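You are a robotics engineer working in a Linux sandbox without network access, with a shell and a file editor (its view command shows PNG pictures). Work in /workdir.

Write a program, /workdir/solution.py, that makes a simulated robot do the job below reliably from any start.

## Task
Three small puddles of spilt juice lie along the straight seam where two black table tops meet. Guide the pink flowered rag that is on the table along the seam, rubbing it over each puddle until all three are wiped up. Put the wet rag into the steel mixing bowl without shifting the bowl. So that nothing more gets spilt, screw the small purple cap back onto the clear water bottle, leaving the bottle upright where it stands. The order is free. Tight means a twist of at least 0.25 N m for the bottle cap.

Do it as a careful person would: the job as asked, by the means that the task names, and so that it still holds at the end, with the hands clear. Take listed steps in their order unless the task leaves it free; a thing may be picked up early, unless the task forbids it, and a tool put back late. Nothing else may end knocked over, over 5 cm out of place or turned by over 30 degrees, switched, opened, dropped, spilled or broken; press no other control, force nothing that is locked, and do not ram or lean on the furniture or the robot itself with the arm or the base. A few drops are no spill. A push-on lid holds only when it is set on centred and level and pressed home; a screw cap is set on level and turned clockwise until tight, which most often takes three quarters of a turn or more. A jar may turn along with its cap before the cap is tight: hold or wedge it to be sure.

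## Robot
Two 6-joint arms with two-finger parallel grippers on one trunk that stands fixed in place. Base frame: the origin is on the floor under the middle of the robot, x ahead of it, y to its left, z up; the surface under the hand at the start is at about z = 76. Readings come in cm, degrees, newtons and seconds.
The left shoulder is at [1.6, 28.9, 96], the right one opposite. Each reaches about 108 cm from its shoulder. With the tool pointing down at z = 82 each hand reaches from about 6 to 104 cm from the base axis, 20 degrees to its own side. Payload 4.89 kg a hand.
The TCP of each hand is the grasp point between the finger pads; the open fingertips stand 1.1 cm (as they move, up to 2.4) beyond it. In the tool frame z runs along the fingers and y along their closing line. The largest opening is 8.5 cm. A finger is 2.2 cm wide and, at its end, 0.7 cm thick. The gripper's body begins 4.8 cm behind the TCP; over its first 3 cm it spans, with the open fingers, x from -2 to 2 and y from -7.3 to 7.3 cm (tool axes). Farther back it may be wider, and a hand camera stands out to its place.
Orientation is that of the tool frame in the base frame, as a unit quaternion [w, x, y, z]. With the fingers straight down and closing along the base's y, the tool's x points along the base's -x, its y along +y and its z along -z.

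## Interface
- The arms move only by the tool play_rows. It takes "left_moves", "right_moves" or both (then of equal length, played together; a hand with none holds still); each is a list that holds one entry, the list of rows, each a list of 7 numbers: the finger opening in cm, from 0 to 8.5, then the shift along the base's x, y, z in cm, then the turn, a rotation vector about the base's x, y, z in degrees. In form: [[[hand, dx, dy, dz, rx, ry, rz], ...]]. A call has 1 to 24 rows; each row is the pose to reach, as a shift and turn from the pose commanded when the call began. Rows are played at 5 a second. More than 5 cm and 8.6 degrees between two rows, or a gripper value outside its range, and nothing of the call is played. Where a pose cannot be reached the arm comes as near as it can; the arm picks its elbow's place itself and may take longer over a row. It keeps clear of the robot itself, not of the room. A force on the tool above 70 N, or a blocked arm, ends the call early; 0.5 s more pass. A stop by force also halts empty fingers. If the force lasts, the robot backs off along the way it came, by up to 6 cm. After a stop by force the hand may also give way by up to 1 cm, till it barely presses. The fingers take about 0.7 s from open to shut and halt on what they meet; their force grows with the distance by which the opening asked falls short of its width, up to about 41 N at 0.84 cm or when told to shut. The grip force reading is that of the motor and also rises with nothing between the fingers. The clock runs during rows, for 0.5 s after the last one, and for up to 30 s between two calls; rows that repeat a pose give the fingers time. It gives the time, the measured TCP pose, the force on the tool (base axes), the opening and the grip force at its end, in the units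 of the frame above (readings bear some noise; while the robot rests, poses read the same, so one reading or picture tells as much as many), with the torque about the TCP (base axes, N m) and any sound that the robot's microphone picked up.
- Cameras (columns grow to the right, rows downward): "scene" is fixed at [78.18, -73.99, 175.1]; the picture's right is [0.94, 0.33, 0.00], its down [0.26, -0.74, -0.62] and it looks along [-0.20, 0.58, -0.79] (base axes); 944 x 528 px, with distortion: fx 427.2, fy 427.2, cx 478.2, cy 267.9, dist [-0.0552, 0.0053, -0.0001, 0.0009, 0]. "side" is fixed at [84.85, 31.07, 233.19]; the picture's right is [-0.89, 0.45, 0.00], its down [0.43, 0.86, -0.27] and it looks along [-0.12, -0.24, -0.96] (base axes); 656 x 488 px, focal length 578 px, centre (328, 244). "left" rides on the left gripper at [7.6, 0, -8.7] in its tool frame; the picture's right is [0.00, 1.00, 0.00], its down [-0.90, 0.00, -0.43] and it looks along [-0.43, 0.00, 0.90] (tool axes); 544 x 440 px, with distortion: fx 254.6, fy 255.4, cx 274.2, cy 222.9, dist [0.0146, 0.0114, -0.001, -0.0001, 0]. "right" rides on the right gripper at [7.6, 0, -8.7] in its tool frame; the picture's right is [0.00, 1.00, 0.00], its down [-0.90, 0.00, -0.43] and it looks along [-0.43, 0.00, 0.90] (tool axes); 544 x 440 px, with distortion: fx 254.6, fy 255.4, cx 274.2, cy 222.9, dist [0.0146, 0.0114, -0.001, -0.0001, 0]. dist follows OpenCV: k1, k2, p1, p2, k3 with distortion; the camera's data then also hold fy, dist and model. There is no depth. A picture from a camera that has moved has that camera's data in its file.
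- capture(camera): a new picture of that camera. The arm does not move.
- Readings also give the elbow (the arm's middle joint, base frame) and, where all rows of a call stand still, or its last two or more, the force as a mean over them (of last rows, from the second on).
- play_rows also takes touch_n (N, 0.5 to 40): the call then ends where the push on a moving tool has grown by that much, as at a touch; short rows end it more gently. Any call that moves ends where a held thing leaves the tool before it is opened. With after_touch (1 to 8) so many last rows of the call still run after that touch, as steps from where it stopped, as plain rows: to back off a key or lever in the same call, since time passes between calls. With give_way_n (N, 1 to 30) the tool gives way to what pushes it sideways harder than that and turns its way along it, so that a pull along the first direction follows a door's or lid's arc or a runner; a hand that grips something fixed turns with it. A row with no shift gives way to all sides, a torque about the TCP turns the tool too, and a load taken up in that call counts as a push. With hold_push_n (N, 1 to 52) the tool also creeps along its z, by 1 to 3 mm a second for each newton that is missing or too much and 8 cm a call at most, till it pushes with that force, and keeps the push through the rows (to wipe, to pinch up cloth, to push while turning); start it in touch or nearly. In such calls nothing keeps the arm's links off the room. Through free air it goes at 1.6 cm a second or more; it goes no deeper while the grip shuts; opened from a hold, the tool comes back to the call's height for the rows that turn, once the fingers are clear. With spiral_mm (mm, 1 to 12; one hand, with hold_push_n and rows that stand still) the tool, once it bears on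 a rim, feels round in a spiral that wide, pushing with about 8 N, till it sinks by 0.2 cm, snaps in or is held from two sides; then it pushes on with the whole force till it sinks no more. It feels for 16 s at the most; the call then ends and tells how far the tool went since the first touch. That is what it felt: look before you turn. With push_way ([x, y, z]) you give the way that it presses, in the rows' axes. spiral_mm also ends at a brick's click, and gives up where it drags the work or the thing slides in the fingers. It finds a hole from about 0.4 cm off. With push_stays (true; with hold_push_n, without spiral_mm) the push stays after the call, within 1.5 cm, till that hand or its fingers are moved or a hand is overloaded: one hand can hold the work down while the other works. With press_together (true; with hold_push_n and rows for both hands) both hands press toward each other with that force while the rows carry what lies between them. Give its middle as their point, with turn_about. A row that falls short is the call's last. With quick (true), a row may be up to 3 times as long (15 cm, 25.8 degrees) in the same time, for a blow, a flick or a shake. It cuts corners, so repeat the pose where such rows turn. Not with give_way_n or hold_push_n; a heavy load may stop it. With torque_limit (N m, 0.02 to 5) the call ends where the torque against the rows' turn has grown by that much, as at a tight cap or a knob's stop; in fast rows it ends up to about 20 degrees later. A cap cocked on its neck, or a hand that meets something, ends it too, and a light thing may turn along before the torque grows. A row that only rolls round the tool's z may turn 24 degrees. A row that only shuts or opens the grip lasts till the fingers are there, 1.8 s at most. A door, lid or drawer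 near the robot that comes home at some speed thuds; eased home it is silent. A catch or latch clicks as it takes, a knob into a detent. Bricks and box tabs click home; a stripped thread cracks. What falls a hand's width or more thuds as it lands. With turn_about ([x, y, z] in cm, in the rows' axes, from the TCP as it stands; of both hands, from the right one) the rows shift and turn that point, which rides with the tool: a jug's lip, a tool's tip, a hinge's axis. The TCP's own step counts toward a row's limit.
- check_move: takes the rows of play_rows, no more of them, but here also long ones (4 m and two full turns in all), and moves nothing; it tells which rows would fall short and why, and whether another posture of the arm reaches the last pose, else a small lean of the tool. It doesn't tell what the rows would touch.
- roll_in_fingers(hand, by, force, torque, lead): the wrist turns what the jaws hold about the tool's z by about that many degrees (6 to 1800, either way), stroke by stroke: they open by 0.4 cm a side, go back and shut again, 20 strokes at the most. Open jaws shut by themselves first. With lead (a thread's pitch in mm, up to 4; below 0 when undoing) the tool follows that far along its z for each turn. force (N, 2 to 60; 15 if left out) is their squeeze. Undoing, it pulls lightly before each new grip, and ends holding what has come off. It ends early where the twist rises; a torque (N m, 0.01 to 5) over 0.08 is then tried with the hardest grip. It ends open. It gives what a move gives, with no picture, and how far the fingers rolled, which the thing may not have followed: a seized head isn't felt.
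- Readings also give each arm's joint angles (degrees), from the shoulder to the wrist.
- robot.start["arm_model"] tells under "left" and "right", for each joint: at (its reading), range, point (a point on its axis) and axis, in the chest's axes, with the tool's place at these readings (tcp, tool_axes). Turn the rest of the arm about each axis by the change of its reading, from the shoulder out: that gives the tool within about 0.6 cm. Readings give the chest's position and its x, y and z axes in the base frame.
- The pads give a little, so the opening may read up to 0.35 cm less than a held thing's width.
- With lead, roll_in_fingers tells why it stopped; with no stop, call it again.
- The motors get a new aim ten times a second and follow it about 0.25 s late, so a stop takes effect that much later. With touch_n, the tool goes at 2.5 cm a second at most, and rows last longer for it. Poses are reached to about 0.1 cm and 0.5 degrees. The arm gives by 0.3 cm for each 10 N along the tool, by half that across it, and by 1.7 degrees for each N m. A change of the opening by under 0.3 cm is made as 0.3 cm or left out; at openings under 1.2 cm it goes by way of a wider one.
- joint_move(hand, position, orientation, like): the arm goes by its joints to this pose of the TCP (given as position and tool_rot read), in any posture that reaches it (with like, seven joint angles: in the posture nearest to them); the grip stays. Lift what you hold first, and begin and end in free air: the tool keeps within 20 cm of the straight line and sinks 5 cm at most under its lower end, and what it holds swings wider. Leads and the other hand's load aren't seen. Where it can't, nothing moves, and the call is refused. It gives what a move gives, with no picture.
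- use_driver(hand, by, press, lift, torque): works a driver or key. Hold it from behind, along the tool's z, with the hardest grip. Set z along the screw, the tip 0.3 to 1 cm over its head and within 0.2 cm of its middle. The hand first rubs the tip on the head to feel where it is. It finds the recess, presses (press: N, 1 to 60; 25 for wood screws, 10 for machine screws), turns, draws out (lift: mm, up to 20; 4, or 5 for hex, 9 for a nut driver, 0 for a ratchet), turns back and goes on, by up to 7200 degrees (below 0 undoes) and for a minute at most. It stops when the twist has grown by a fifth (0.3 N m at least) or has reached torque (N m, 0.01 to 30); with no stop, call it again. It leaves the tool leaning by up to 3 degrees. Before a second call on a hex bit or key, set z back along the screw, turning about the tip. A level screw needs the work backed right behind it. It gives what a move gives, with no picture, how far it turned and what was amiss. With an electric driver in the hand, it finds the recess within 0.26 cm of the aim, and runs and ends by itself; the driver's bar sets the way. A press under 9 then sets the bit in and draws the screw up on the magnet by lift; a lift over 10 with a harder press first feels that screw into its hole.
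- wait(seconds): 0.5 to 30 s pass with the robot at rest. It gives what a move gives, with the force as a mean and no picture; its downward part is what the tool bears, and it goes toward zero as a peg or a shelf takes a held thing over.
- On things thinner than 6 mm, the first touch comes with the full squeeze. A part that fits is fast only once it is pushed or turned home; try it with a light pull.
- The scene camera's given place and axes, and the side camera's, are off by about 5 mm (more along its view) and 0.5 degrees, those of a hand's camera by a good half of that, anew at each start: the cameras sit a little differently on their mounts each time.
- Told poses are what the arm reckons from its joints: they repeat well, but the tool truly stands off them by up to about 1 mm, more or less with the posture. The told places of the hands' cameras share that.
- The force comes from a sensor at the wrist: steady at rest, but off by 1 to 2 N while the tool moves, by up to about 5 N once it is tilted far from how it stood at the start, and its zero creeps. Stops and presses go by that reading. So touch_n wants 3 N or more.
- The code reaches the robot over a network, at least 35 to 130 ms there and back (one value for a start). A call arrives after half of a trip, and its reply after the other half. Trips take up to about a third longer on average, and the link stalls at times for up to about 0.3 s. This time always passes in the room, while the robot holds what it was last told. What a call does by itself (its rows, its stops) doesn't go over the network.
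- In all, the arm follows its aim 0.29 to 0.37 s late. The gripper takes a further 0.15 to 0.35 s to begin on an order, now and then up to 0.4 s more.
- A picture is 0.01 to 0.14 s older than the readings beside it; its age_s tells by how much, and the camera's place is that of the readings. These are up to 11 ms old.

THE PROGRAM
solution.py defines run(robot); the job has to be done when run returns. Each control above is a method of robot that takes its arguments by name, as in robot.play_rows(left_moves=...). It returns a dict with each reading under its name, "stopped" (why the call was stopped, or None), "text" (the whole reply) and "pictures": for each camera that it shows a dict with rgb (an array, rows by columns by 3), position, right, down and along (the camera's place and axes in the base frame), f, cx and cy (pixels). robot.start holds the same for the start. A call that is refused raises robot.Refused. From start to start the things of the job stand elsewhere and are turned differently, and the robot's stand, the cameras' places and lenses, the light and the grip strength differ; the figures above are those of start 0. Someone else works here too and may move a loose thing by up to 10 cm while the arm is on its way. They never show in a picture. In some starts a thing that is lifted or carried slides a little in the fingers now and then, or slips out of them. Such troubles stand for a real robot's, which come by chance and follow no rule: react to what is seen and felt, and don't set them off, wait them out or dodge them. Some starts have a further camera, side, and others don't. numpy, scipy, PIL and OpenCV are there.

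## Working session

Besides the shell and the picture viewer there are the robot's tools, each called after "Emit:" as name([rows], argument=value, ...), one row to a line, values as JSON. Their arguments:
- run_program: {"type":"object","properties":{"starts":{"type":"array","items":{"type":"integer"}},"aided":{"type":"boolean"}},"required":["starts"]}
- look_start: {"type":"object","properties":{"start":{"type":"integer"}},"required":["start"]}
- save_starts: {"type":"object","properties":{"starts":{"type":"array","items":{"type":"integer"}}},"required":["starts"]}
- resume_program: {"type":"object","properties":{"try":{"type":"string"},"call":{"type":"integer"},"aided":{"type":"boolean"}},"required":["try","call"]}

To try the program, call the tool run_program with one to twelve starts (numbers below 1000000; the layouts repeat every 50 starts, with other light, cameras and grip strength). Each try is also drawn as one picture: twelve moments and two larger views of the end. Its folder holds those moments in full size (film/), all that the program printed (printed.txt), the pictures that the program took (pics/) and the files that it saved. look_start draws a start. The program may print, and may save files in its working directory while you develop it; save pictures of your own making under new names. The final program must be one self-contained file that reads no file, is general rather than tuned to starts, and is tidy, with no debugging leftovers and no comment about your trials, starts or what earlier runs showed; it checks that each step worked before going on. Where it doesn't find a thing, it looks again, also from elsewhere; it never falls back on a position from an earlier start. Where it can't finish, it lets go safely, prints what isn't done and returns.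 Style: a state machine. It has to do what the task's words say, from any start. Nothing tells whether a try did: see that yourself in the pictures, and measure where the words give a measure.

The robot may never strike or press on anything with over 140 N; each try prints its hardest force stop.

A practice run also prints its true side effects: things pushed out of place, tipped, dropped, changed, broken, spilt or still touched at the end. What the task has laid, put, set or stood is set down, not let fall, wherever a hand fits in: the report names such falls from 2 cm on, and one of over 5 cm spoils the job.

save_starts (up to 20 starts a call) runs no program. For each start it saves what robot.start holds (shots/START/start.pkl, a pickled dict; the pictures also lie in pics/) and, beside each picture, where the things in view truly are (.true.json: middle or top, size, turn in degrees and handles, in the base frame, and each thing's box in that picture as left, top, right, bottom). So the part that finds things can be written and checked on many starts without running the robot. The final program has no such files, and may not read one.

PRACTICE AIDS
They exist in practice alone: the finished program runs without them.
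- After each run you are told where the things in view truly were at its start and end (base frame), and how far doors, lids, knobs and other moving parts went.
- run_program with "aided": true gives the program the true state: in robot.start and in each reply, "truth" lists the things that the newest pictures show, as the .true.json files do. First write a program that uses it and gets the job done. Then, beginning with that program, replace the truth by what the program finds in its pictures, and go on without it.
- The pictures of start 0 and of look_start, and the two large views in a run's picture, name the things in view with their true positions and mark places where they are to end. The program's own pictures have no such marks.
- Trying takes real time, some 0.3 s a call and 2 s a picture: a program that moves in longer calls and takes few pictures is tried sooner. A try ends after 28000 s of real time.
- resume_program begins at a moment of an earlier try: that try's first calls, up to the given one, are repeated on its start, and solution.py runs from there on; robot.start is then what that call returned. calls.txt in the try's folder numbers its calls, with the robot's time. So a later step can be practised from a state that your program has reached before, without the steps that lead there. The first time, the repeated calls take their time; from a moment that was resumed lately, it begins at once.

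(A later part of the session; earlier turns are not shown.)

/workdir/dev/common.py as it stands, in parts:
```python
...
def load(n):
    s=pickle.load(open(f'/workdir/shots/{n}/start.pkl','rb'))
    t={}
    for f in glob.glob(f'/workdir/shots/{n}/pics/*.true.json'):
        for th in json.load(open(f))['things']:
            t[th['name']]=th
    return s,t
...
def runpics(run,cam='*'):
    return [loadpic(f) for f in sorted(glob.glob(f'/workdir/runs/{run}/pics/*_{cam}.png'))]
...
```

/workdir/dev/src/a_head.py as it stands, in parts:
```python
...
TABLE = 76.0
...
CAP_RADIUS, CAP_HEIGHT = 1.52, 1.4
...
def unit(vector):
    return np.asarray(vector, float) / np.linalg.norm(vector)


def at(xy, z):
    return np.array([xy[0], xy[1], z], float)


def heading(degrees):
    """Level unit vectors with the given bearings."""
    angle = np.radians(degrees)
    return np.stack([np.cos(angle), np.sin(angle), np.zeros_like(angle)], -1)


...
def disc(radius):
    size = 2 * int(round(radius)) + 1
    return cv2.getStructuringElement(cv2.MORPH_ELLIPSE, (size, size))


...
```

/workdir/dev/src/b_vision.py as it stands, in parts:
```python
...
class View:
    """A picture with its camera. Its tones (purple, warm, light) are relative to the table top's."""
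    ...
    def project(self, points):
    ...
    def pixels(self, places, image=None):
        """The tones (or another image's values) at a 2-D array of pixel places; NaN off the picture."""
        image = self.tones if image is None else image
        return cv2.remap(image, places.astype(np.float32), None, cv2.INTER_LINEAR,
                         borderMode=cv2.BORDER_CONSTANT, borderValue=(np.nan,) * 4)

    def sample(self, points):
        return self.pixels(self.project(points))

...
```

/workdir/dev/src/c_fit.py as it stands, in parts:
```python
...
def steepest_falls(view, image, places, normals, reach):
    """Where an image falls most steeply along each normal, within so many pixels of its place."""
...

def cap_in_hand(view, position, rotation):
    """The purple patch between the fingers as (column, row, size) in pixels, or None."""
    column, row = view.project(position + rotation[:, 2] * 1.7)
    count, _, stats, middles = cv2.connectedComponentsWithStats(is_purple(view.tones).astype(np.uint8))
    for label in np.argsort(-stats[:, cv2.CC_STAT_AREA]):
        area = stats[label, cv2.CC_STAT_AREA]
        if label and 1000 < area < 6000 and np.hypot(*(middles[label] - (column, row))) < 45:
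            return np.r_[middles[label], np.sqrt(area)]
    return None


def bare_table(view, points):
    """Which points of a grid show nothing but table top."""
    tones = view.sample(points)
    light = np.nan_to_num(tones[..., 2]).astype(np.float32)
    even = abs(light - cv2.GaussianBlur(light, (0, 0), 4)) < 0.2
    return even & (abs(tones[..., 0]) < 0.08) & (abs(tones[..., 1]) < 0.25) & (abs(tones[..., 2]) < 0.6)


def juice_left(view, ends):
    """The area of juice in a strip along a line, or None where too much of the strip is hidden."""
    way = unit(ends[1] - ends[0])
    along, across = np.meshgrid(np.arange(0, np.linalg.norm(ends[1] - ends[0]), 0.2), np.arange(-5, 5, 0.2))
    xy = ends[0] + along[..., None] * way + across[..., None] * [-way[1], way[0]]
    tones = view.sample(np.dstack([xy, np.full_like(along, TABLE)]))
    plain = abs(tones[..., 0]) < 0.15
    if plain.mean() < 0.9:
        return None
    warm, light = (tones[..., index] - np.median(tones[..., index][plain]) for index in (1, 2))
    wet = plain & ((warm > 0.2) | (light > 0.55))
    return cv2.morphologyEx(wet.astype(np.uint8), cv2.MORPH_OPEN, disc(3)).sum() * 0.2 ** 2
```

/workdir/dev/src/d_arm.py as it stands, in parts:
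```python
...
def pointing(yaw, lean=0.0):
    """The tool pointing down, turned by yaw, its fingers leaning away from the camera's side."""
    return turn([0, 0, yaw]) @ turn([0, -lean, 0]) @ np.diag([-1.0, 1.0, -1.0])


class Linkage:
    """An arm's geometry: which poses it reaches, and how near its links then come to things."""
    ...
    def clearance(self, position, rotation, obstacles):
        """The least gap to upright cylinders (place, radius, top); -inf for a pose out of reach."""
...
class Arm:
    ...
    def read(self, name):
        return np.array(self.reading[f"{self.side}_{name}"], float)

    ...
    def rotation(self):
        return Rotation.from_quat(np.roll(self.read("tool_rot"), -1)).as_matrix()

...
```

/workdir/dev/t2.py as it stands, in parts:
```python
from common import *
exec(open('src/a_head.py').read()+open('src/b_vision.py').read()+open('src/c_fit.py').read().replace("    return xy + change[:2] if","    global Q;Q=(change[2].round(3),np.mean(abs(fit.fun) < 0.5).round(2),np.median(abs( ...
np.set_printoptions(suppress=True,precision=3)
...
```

View /workdir/dev/a.png

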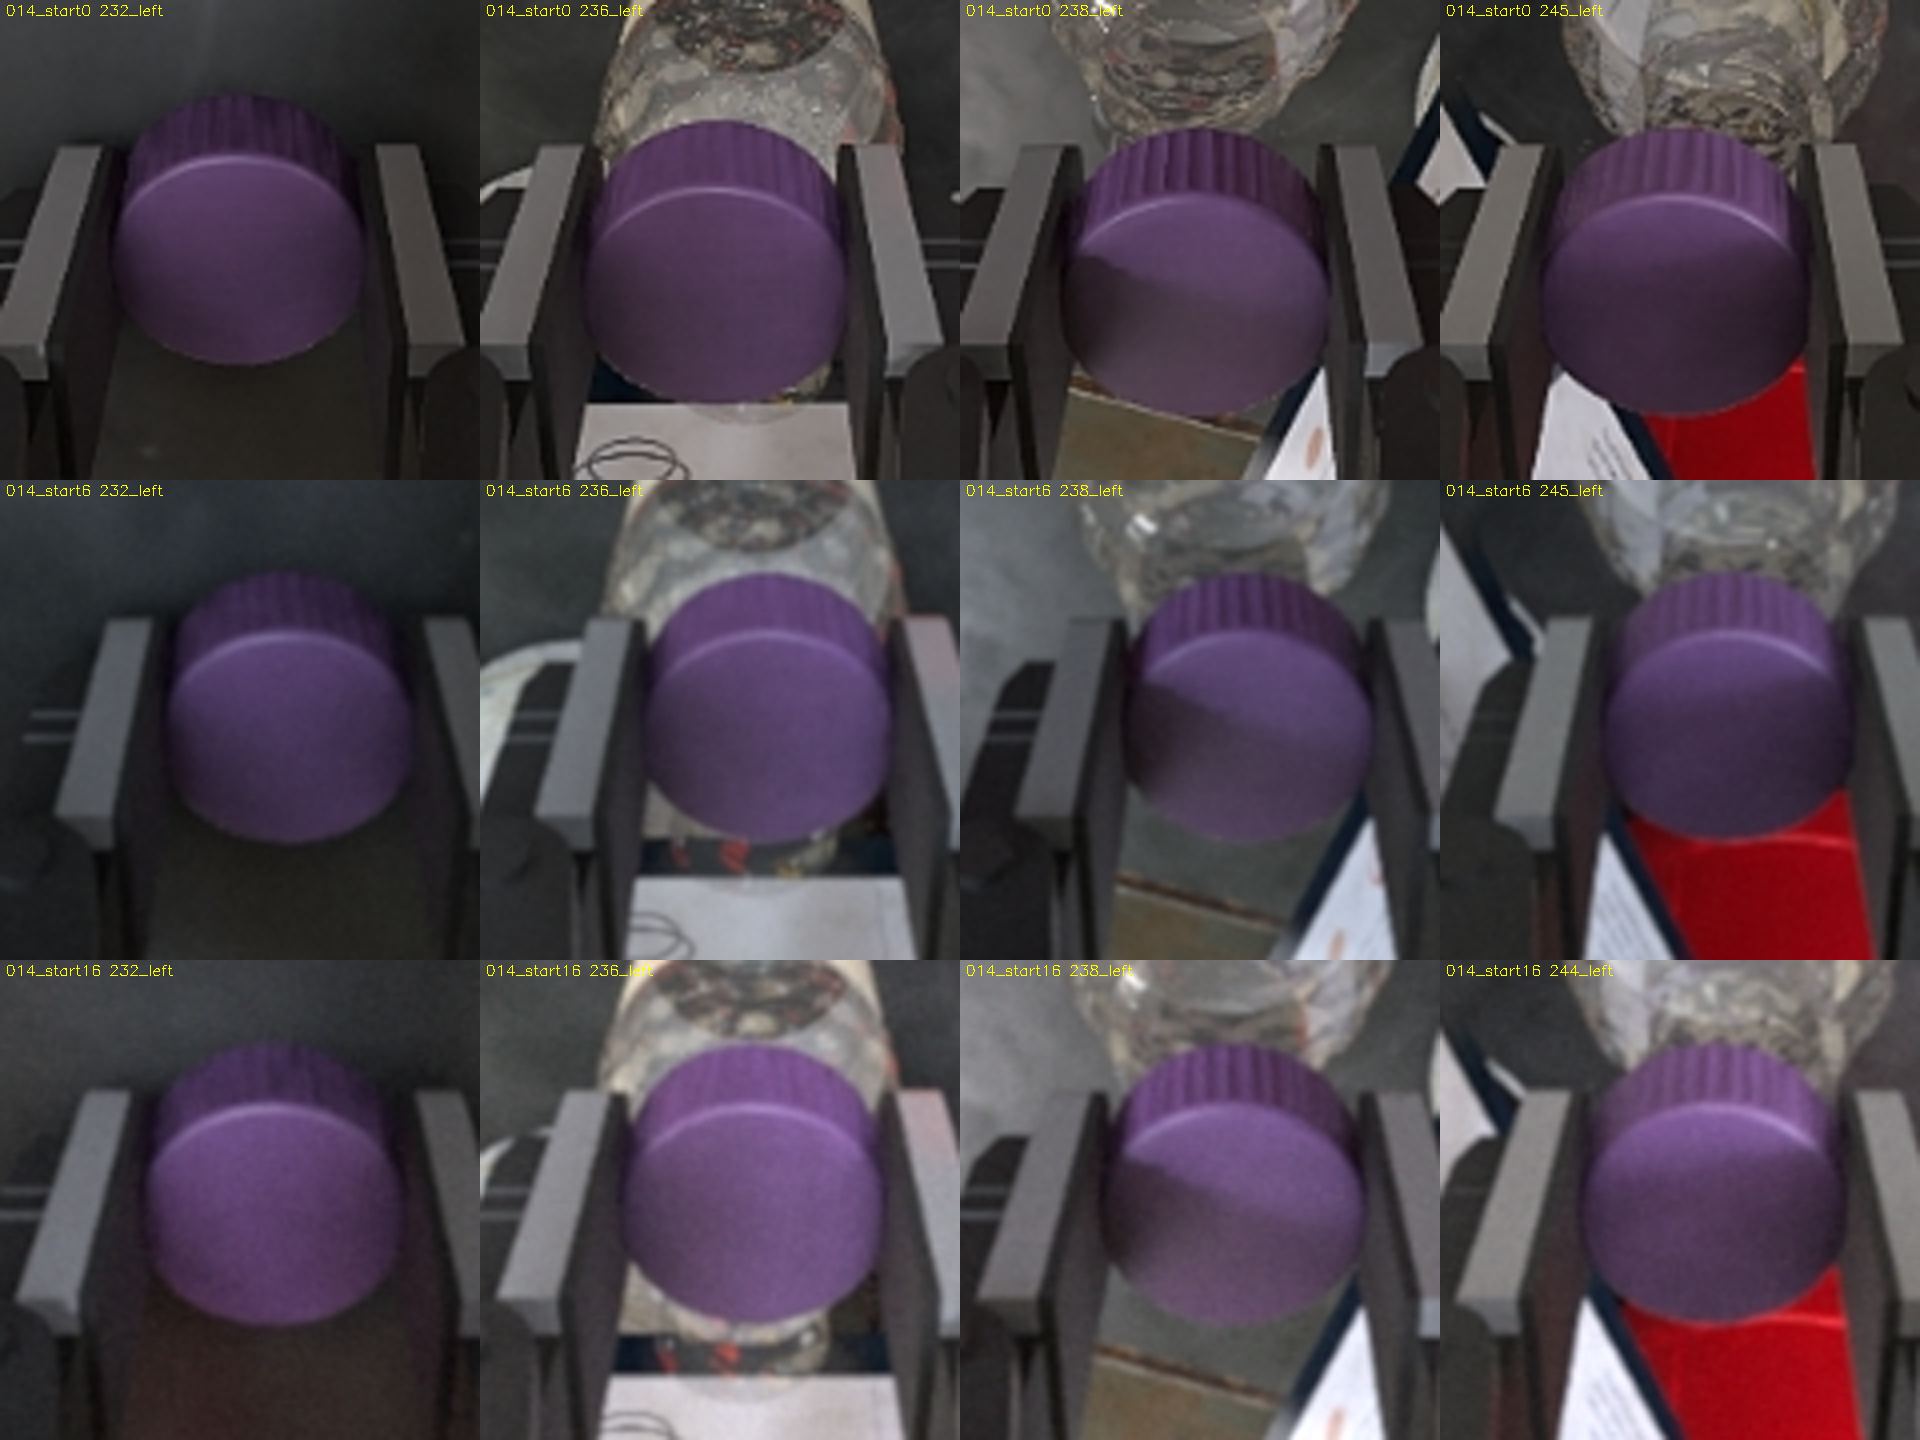

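```bash
cd /workdir/dev; cat > t5.py <<'E'
from common import *
exec(''.join(open(f'src/{f}.py').read() for f in ('a_head','b_vision','c_fit','d_arm')))
seen=set()
for n in range(50):
    s,t=load(n)
    off=np.round(np.array(t['water bottle']['centre'][:2])-[87.2,41.1])
    bowl=np.array(t['steel mixing bowl']['centre'][:2])
    if n>19 and tuple(off) in seen: continue
    seen.add(tuple(off))
    cap=off+[57,22];bk=off+[55.6,50.3]
    ob=[(bk,14.3,103.5),(bk,9,106),(bowl,13.05,88.4)]
    out=f'{n} off {off} bowl {np.round(bowl-off,0)}'
    for side in ('left','right'):
        L=Linkage(s,side);out+=' | '+side
        for lean in (0,10,20,30):
            best=max((L.clearance(at(cap,77)-1.6*pointing(y,l)[:,2],pointing(y,l),ob),y,l) for y in range(-90,166,30) for l in {lean,-lean})
            out+=' %.1f(%d,%d)'%best
    print(out,flush=True)
E
python3 t5.py
```

```text
0 off [ 0. -5.] bowl [60. -6.] | left -4.7(-90,0) -1.9(60,10) 1.7(-90,-20) 4.4(-60,-30) | right 7.9(150,0) 8.3(-30,-10) 7.7(-30,-20) 7.4(0,-30)
1 off [0. 0.] bowl [64. -6.] | left -4.2(150,0) -0.8(60,10) 2.5(60,20) 5.0(60,30) | right 7.6(30,0) 8.3(-30,-10) 8.0(-30,-20) 7.4(0,-30)
2 off [0. 0.] bowl [63. -8.] | left -4.2(120,0) -0.8(60,10) 2.5(60,20) 5.7(60,30) | right 8.9(60,0) 8.7(150,10) 9.2(-30,-20) 8.9(-30,-30)
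3 off [-5. -5.] bowl [59. -7.] | left -4.7(90,0) -2.2(60,10) 1.5(-90,-20) 4.7(-60,-30) | right 7.9(150,0) 8.5(150,10) 8.3(-30,-20) 7.6(150,30)
4 off [0. 0.] bowl [ 70. -11.] | left -4.2(0,0) -0.8(60,10) 2.5(60,20) 5.9(90,30) | right 10.0(90,0) 9.7(120,10) 9.5(150,20) 9.4(150,30)
5 off [0. 0.] bowl [ 65. -12.] | left -4.2(60,0) -0.8(60,10) 2.5(60,20) 5.9(90,30) | right 10.0(90,0) 9.4(120,10) 9.5(150,20) 9.4(-30,-30)
6 off [5. 0.] bowl [62.  1.] | left -4.0(60,0) -0.6(60,10) 1.3(30,20) 3.2(0,30) | right 4.4(-60,0) 4.3(-30,10) 5.3(-30,20) 5.6(-30,30)
7 off [0. 5.] bowl [57. -9.] | left -2.7(-90,0) 0.5(60,10) 3.7(60,20) 6.2(30,30) | right 8.4(60,0) 8.7(150,10) 9.5(150,20) 9.2(150,30)
8 off [5. 5.] bowl [60. -5.] | left -2.7(-90,0) 0.7(60,10) 3.7(30,20) 5.9(30,30) | right 7.5(-30,0) 7.2(-30,-10) 6.4(-30,-20) 5.8(150,30)
9 off [5. 5.] bowl [57. -5.] | left -2.7(-60,0) 0.7(60,10) 3.7(30,20) 6.0(30,30) | right 7.8(150,0) 7.2(30,10) 6.5(150,20) 6.0(150,30)
10 off [ 5. -5.] bowl [62. -4.] | left -4.7(-60,0) -1.6(60,10) 1.9(-90,-20) 3.8(30,30) | right 7.5(-30,0) 7.0(-30,10) 6.4(30,-20) 5.7(0,-30)
11 off [ 0. -5.] bowl [50. -9.] | left -4.7(-60,0) -1.9(60,10) 1.7(-90,-20) 5.5(-90,-30) | right 10.0(120,0) 9.5(120,10) 9.5(150,20) 10.3(150,30)
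12 off [5. 0.] bowl [54. -2.] | left -4.0(-90,0) -0.6(60,10) 2.5(-90,-20) 3.5(0,30) | right 4.8(150,0) 5.6(-60,-10) 6.1(150,-20) 5.6(150,-30)
13 off [5. 0.] bowl [65. -9.] | left -4.0(150,0) -0.6(60,10) 2.8(60,20) 6.1(-90,-30) | right 9.6(60,0) 8.7(150,10) 9.3(150,20) 9.6(-30,-30)
14 off [-5. -5.] bowl [ 71. -13.] | left -4.7(90,0) -2.2(60,10) 1.5(-90,-20) 5.4(-90,-30) | right 10.0(90,0) 10.2(120,10) 9.5(150,20) 9.5(-30,-30)
15 off [5. 0.] bowl [58.  1.] | left -4.0(-30,0) -0.8(30,10) 1.0(0,20) 1.7(-30,30) | right 3.7(-60,0) 2.9(-60,10) 3.4(-30,20) 4.3(150,-30)
16 off [0. 0.] bowl [ 60. -15.] | left -4.2(60,0) -0.8(60,10) 2.5(60,20) 5.9(90,30) | right 10.0(90,0) 9.9(120,10) 9.5(150,20) 9.6(150,30)
17 off [5. 0.] bowl [55. -8.] | left -4.0(90,0) -0.6(60,10) 2.8(60,20) 5.0(30,30) | right 7.9(150,0) 8.7(150,10) 9.2(150,20) 8.7(150,30)
18 off [0. 5.] bowl [52. -2.] | left -2.7(60,0) 0.5(30,10) 3.0(-90,-20) 3.9(-30,30) | right 4.7(150,0) 5.4(-90,-10) 5.7(150,-20) 5.6(150,-30)
19 off [0. 5.] bowl [66. -5.] | left -2.7(0,0) 0.5(60,10) 3.7(60,20) 6.2(30,30) | right 8.0(60,0) 8.3(-30,-10) 8.4(-30,-20) 6.7(-30,-30)
23 off [-5.  0.] bowl [ 62. -11.] | left -4.4(-60,0) -1.1(60,10) 2.2(60,20) 5.7(-90,-30) | right 10.0(120,0) 8.8(120,10) 9.5(150,20) 9.3(150,30)
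```

```bash
cd /workdir/dev; cat > t6.py <<'E'
from common import *
exec(''.join(open(f'src/{f}.py').read() for f in ('a_head','b_vision','c_fit','d_arm')))
for r,y in (('014_start0',-40.2),('014_start3',-40.2),('014_start6',-35.1),('014_start16',-35.1)):
    dx={'014_start3':-5,'014_start6':5}.get(r,0)
    ends=np.array([[76+dx,y],[43+dx,y]])
    for p in runpics(r,'right')[3:9]:
        view=View(p)
        way = unit(ends[1] - ends[0])
        along, across = np.meshgrid(np.arange(0, np.linalg.norm(ends[1] - ends[0]), 0.2), np.arange(-5, 5, 0.2))
        xy = ends[0] + along[..., None] * way + across[..., None] * [-way[1], way[0]]
        tones = view.sample(np.dstack([xy, np.full_like(along, TABLE)]))
        plain = abs(tones[..., 0]) < 0.15
        warm=np.nan_to_num(tones[...,1]-np.median(tones[...,1][plain])).astype(np.float32)
        light=np.nan_to_num(tones[...,2]).astype(np.float32)
        top=cv2.morphologyEx(cv2.medianBlur(light,5),cv2.MORPH_TOPHAT,disc(15))
        print(r,p['name'],np.round(p['position'],0),'plain %.2f'%plain.mean(),'warm',[round(float(cv2.erode(warm*plain,disc(k)).max()),2) for k in (1,2,3)],'tophat',[round(float(cv2.erode(top*plain,disc(k)).max()),2) for k in (1,2,3)])
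E
python3 t6.py
```

```text
014_start0 019_right [ 76. -48. 112.] plain 0.63 warm [1.01, 0.99, 0.98] tophat [0.78, 0.78, 0.74]
014_start0 041_right [ 60. -34. 119.] plain 1.00 warm [0.38, 0.26, 0.12] tophat [0.34, 0.31, 0.3]
014_start0 044_right [ 76. -48. 112.] plain 0.78 warm [0.65, 0.57, 0.31] tophat [0.9, 0.73, 0.26]
014_start0 066_right [ 59. -34. 119.] plain 1.00 warm [0.39, 0.26, 0.09] tophat [0.34, 0.31, 0.29]
014_start0 068_right [ 76. -48. 112.] plain 0.69 warm [0.53, 0.32, 0.1] tophat [0.53, 0.34, 0.21]
014_start0 088_right [ 60. -34. 119.] plain 1.00 warm [0.39, 0.27, 0.13] tophat [0.35, 0.31, 0.3]
014_start3 019_right [ 71. -48. 112.] plain 0.80 warm [1.01, 0.99, 0.99] tophat [0.84, 0.82, 0.82]
014_start3 041_right [ 55. -34. 119.] plain 0.99 warm [0.4, 0.28, 0.12] tophat [0.35, 0.32, 0.31]
014_start3 044_right [ 71. -48. 112.] plain 0.75 warm [0.38, 0.34, 0.13] tophat [0.51, 0.33, 0.18]
014_start3 066_right [ 55. -34. 119.] plain 1.00 warm [0.38, 0.27, 0.11] tophat [0.34, 0.31, 0.3]
014_start3 068_right [ 71. -48. 112.] plain 0.76 warm [0.39, 0.32, 0.12] tophat [0.51, 0.34, 0.24]
014_start3 088_right [ 55. -34. 119.] plain 1.00 warm [0.38, 0.27, 0.11] tophat [0.35, 0.31, 0.3]
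014_start6 019_right [ 81. -43. 112.] plain 0.63 warm [1.01, 0.99, 0.98] tophat [0.88, 0.87, 0.87]
014_start6 042_right [ 64. -29. 119.] plain 1.00 warm [0.39, 0.3, 0.06] tophat [0.37, 0.3, 0.29]
014_start6 044_right [ 81. -43. 112.] plain 0.74 warm [0.4, 0.29, 0.17] tophat [0.53, 0.24, 0.19]
014_start6 066_right [ 64. -29. 119.] plain 1.00 warm [0.4, 0.26, 0.07] tophat [0.37, 0.31, 0.3]
014_start6 068_right [ 81. -43. 112.] plain 0.72 warm [0.41, 0.29, 0.17] tophat [0.55, 0.34, 0.27]
014_start6 088_right [ 64. -29. 119.] plain 1.00 warm [0.39, 0.3, 0.08] tophat [0.38, 0.31, 0.3]
014_start16 019_right [ 76. -42. 112.] plain 0.69 warm [0.99, 0.97, 0.97] tophat [0.89, 0.88, 0.88]
014_start16 042_right [ 60. -28. 119.] plain 0.96 warm [0.38, 0.3, 0.06] tophat [0.34, 0.31, 0.29]
014_start16 044_right [ 76. -42. 112.] plain 0.86 warm [0.42, 0.33, 0.11] tophat [0.53, 0.35, 0.22]
014_start16 066_right [ 60. -28. 119.] plain 0.99 warm [0.38, 0.31, 0.06] tophat [0.34, 0.31, 0.29]
014_start16 068_right [ 76. -42. 112.] plain 0.85 warm [0.51, 0.4, 0.27] tophat [0.53, 0.33, 0.25]
014_start16 088_right [ 60. -28. 119.] plain 1.00 warm [0.39, 0.3, 0.06] tophat [0.35, 0.31, 0.29]
```

```bash
cd /workdir/dev; python3 - <<'E'
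p='src/c_fit.py'; s=open(p).read()
a=s.index('def cap_in_hand'); b=s.index('def bare_table')
s=s[:a]+'''def fit_held_cap(view, position, rotation):
    """The middle of the cap's mouth in the tool frame, from the cap's outline between the fingers, or None."""
    bluish = view.rgb @ np.float32([0.3, -1.0, 0.7])
    bearings = np.r_[np.linspace(-50, 50, 30), np.linspace(130, 230, 30)]
    depths = np.outer(np.repeat([0, -CAP_HEIGHT], 30), [0, 0, 1])

    def outline(mouth, wider=0.0):
        return view.project(position + (mouth + (CAP_RADIUS + wider) * heading(bearings) + depths) @ rotation.T)

    def misfit(mouth):
        return np.sum((outline(mouth) - edges) * normals, 1)

    def contrast(mouth):
        inside, outside = (view.pixels(outline(mouth, wider)[None], bluish) for wider in (-0.15, 0.15))
        return np.nan_to_num(np.clip(inside - outside, -20, 20).mean())

    mouth = max((np.array([x, y, z]) for x in np.arange(-1.2, 1.3, 0.2) for y in (-0.5, -0.25, 0, 0.25, 0.5)
                 for z in np.arange(0.8, 3.7, 0.2)), key=contrast)
    if contrast(mouth) < 8:
        return None
    for reach in (3.0, 2.0):
        places = outline(mouth)
        normals = np.gradient(places.reshape(2, 30, 2), axis=1).reshape(-1, 2)[:, ::-1] * [1, -1]
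        normals *= (np.sign(np.sum(normals * (outline(mouth, 0.1) - places), 1)) / np.hypot(*normals.T))[:, None]
        edges = steepest_falls(view, bluish, places, normals, reach)
        mouth = least_squares(misfit, mouth, loss="soft_l1", f_scale=0.3).x
    return mouth if np.median(abs(misfit(mouth))) < 0.6 else None


'''+s[b:]
a=s.index('    warm, light = (tones[..., index]')
s=s[:a]+'''    warm = tones[..., 1] - np.median(tones[..., 1][plain])
    glint = cv2.morphologyEx(np.nan_to_num(tones[..., 2]).astype(np.float32), cv2.MORPH_TOPHAT, disc(15))
    strong, faint = (cv2.morphologyEx((plain & wet).astype(np.uint8), cv2.MORPH_OPEN, disc(radius))
                     for wet, radius in (((warm > 0.5) | (glint > 0.6), 2), (warm > 0.25, 4)))
    return (strong | faint).sum() * 0.2 ** 2


'''
open(p,'w').write(s)
E
cat ../runs/014_start0/pics/236_left.json; cat > t7.py <<'E'
from common import *
import time
exec(''.join(open(f'src/{f}.py').read() for f in ('a_head','b_vision','c_fit','d_arm')))
def toolpose(p):
    A=np.array([[0,1,0],[-.9026,0,-.4305],[-.4305,0,.9026]]) # rows in tool
    R=np.array([p['right'],p['down'],p['along']]).T@A
    return p['position']-R@[7.6,0,-8.7],R
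if __name__=='__main__':
  for r,k in (('014_start0',6),('014_start6',6),('014_start16',6),('012_start2',8),('012_start8',8)):
    for p in runpics(r,'left')[-k:]:
        t0=time.time();m=fit_held_cap(View(p),*toolpose(p))
        print(r,p['name'],None if m is None else np.round(m,3),round(time.time()-t0,2))
E
python3 t7.py
```

```text
{"position": [87.47, 24.88, 111.52], "right": [-1.0, 0.0007, -0.0023], "down": [-0.0003, 0.9008, 0.4342], "along": [0.0024, 0.4342, -0.9008], "f": 254.6, "cx": 274.2, "cy": 222.9, "fy": 255.4, "dist": [0.0146, 0.0114, -0.001, -0.0001, 0], "model": "radial", "age_s": 0.026}014_start0 232_left [-0.024 -0.488  2.369] 0.1
014_start0 236_left [-0.022 -0.481  1.708] 0.1
014_start0 238_left [ 0.004 -0.504  1.492] 0.1
014_start0 240_left [-0.027 -0.494  1.546] 0.1
014_start0 243_left [-0.005 -0.488  1.528] 0.1
014_start0 245_left [ 0.421 -0.434  0.775] 0.1
014_start6 232_left [-0.018  0.104  2.406] 0.1
014_start6 236_left [-0.096  0.124  2.506] 0.1
014_start6 238_left [-0.053  0.1    2.444] 0.1
014_start6 240_left [-0.09   0.098  2.527] 0.1
014_start6 243_left [-0.075  0.11   2.512] 0.1
014_start6 245_left None 0.1
014_start16 232_left [ 0.341 -0.077  1.965] 0.1
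014_start16 236_left [ 0.281 -0.063  2.058] 0.1
014_start16 238_left [ 0.3   -0.08   2.025] 0.1
014_start16 240_left [ 0.252 -0.077  2.126] 0.1
014_start16 242_left [ 0.275 -0.07   2.097] 0.1
014_start16 244_left [ 0.935 -0.041  0.831] 0.09
012_start2 009_left None 0.09
012_start2 038_left None 0.09
012_start2 049_left [-0.297  0.386  3.007] 0.1
012_start2 055_left [-0.335  0.394  3.063] 0.1
012_start2 057_left [-0.323  0.371  3.045] 0.1
012_start2 059_left [-0.336  0.387  3.074] 0.1
012_start2 062_left [-0.345  0.386  3.098] 0.1
012_start2 064_left None 0.1
012_start8 009_left None 0.09
012_start8 038_left None 0.09
012_start8 049_left [-0.047 -0.197  2.786] 0.1
012_start8 055_left [-0.068 -0.217  2.825] 0.1
012_start8 057_left [-0.06  -0.224  2.809] 0.1
012_start8 059_left [-0.094 -0.217  2.883] 0.1
012_start8 062_left [-0.071 -0.21   2.842] 0.1
012_start8 064_left None 0.1
```

```bash
cd /workdir/dev; sed -i 's/    bluish = view.rgb @ np.float32(\[0.3, -1.0, 0.7\])/    bluish = view.rgb[..., 2] - view.rgb[..., 1]/; s/for y in (-0.5, -0.25, 0, 0.25, 0.5)/for y in np.arange(-0.75, 0.8, 0.25)/' src/c_fit.py; python3 t7.py > /tmp/a; sed -i 's/    bluish = view.rgb\[..., 2\] - view.rgb\[..., 1\]/    bluish = np.minimum(view.rgb[..., 0], view.rgb[..., 2]) - view.rgb[..., 1]/' src/c_fit.py; python3 t7.py | cut -d' ' -f3- > /tmp/b; paste /tmp/a /tmp/b
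```

```text
014_start0 232_left [-0.029 -0.488  2.376] 0.14	[-0.021 -0.477  2.354] 0.14
014_start0 236_left [-0.029 -0.479  1.72 ] 0.13	[ 0.047 -0.478  1.625] 0.13
014_start0 238_left [-0.01  -0.503  1.513] 0.13	[ 0.028 -0.5    1.468] 0.13
014_start0 240_left [-0.028 -0.493  1.55 ] 0.13	[ 0.027 -0.494  1.477] 0.14
014_start0 243_left [-0.012 -0.491  1.54 ] 0.14	[ 0.045 -0.49   1.478] 0.14
014_start0 245_left [-0.039 -0.481  1.578] 0.13	[-1.000e-03 -4.840e-01  1.528e+00] 0.13
014_start6 232_left [-0.024  0.106  2.414] 0.13	[0.008 0.088 2.351] 0.14
014_start6 236_left [-0.085  0.12   2.488] 0.13	[-0.05   0.118  2.417] 0.13
014_start6 238_left [-0.055  0.099  2.446] 0.13	[-0.031  0.119  2.411] 0.13
014_start6 240_left [-0.09   0.1    2.529] 0.13	[-0.041  0.084  2.464] 0.13
014_start6 243_left [-0.085  0.101  2.531] 0.13	[-0.019  0.11   2.435] 0.13
014_start6 245_left [-0.032  0.113  2.432] 0.13	[0.027 0.11  2.364] 0.13
014_start16 232_left [ 0.332 -0.072  1.98 ] 0.13	[ 0.369 -0.071  1.911] 0.13
014_start16 236_left [ 0.286 -0.066  2.051] 0.13	[ 0.363 -0.04   1.926] 0.14
014_start16 238_left [ 0.307 -0.076  2.016] 0.14	[ 0.402 -0.082  1.902] 0.13
014_start16 240_left [ 0.258 -0.08   2.115] 0.13	[ 0.358 -0.081  2.011] 0.13
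014_start16 242_left [ 0.269 -0.076  2.11 ] 0.13	[ 0.385 -0.082  1.959] 0.13
014_start16 244_left [ 0.308 -0.056  2.026] 0.14	[ 0.398 -0.052  1.928] 0.13
012_start2 009_left None 0.13	None 0.13
012_start2 038_left None 0.13	None 0.13
012_start2 049_left [-0.3    0.389  3.012] 0.13	[-0.301  0.389  3.014] 0.13
012_start2 055_left [-0.342  0.398  3.073] 0.13	[-0.342  0.398  3.073] 0.13
012_start2 057_left [-0.331  0.369  3.058] 0.13	[-0.317  0.382  3.036] 0.13
012_start2 059_left [-0.335  0.393  3.074] 0.14	[-0.335  0.393  3.074] 0.13
012_start2 062_left [-0.351  0.38   3.109] 0.13	[-0.351  0.38   3.109] 0.13
012_start2 064_left [-0.325  0.387  3.066] 0.14	[-0.325  0.387  3.066] 0.13
012_start8 009_left None 0.13	None 0.13
012_start8 038_left None 0.14	None 0.13
012_start8 049_left [-0.049 -0.197  2.791] 0.14	[-0.019 -0.2    2.735] 0.13
012_start8 055_left [-0.071 -0.215  2.829] 0.14	[ 0.033 -0.215  2.676] 0.14
012_start8 057_left [-0.058 -0.227  2.809] 0.13	[ 0.015 -0.225  2.712] 0.13
012_start8 059_left [-0.096 -0.219  2.89 ] 0.14	[ 1.000e-03 -2.100e-01  2.763e+00] 0.13
012_start8 062_left [-0.082 -0.218  2.864] 0.14	[ 0.037 -0.195  2.717] 0.13
012_start8 064_left [-0.063 -0.202  2.824] 0.14	[ 0.023 -0.201  2.715] 0.13
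```

```bash
cd /workdir; cat runs/*/log.txt runs/*/printed.txt 2>/dev/null | grep -o -E "(STOP|stopped).*" | sed -E 's/[0-9.]+/N/g' | cut -c1-170 | sort | uniq -c | sort -rn | head -20; grep -h "out of reach" runs/014_start6/log.txt | cut -c170-600
```

```text
     43 STOP stopped in row N (right hand): the force on the tool changed by as much as was asked; the commanded pose now l
     30 STOP stopped in row N (left hand): the force on the tool changed by as much as was asked; the commanded pose now li
     12 stopped in row N (left hand): the force on the tool changed by as much as was asked; the commanded pose now lies on the row's line, as far along as the tool got []
      7 stopped in row N (right hand): the force on the tool changed by as much as was asked; the commanded pose now lies on the row's line, as far along as the tool got []
      5 STOP stopped in row N (right hand): the force on the tool changed by as much as was asked; the commanded pose now 
      5 STOP stopped in row N (left hand): the torque grew by the amount asked; the commanded pose is now the measured one
      4 STOP stopped in row N (left hand): the force on the tool changed by as much as was asked; the commanded pose now l
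      2 stopped in row N (left hand): the held thing left the tool; the commanded pose is now the measured one []
      1 stopped': None, 'time_s': N, 'left_position': [N, N, N], 'left_tool_rot': [N, N, N, N], 'left_contact_force': [N, N, N], 'left_ft_torque': [N, N, N], 'left_width': N, 'le
      1 stopped', 'text', 'time_s', 'left_position', 'left_tool_rot', 'left_contact_force', 'left_ft_torque', 'left_width', 'left_grip_force', 'left_joint angles', 'left_elbow', 
      1 STOP stopped in row N (left hand): the held thing left the tool; the commanded pose is now the measured one left hand out of reach, approached as far as the arm can: row 
      1 STOP stopped in row N (left hand): the held thing left the tool; the commanded pose is now the measured one
d out of reach, approached as far as the arm can: row 6 (row 6: joint 3 at its end (1 is at the shoulder); short by 1.0 cm and 0.0 degrees)
```

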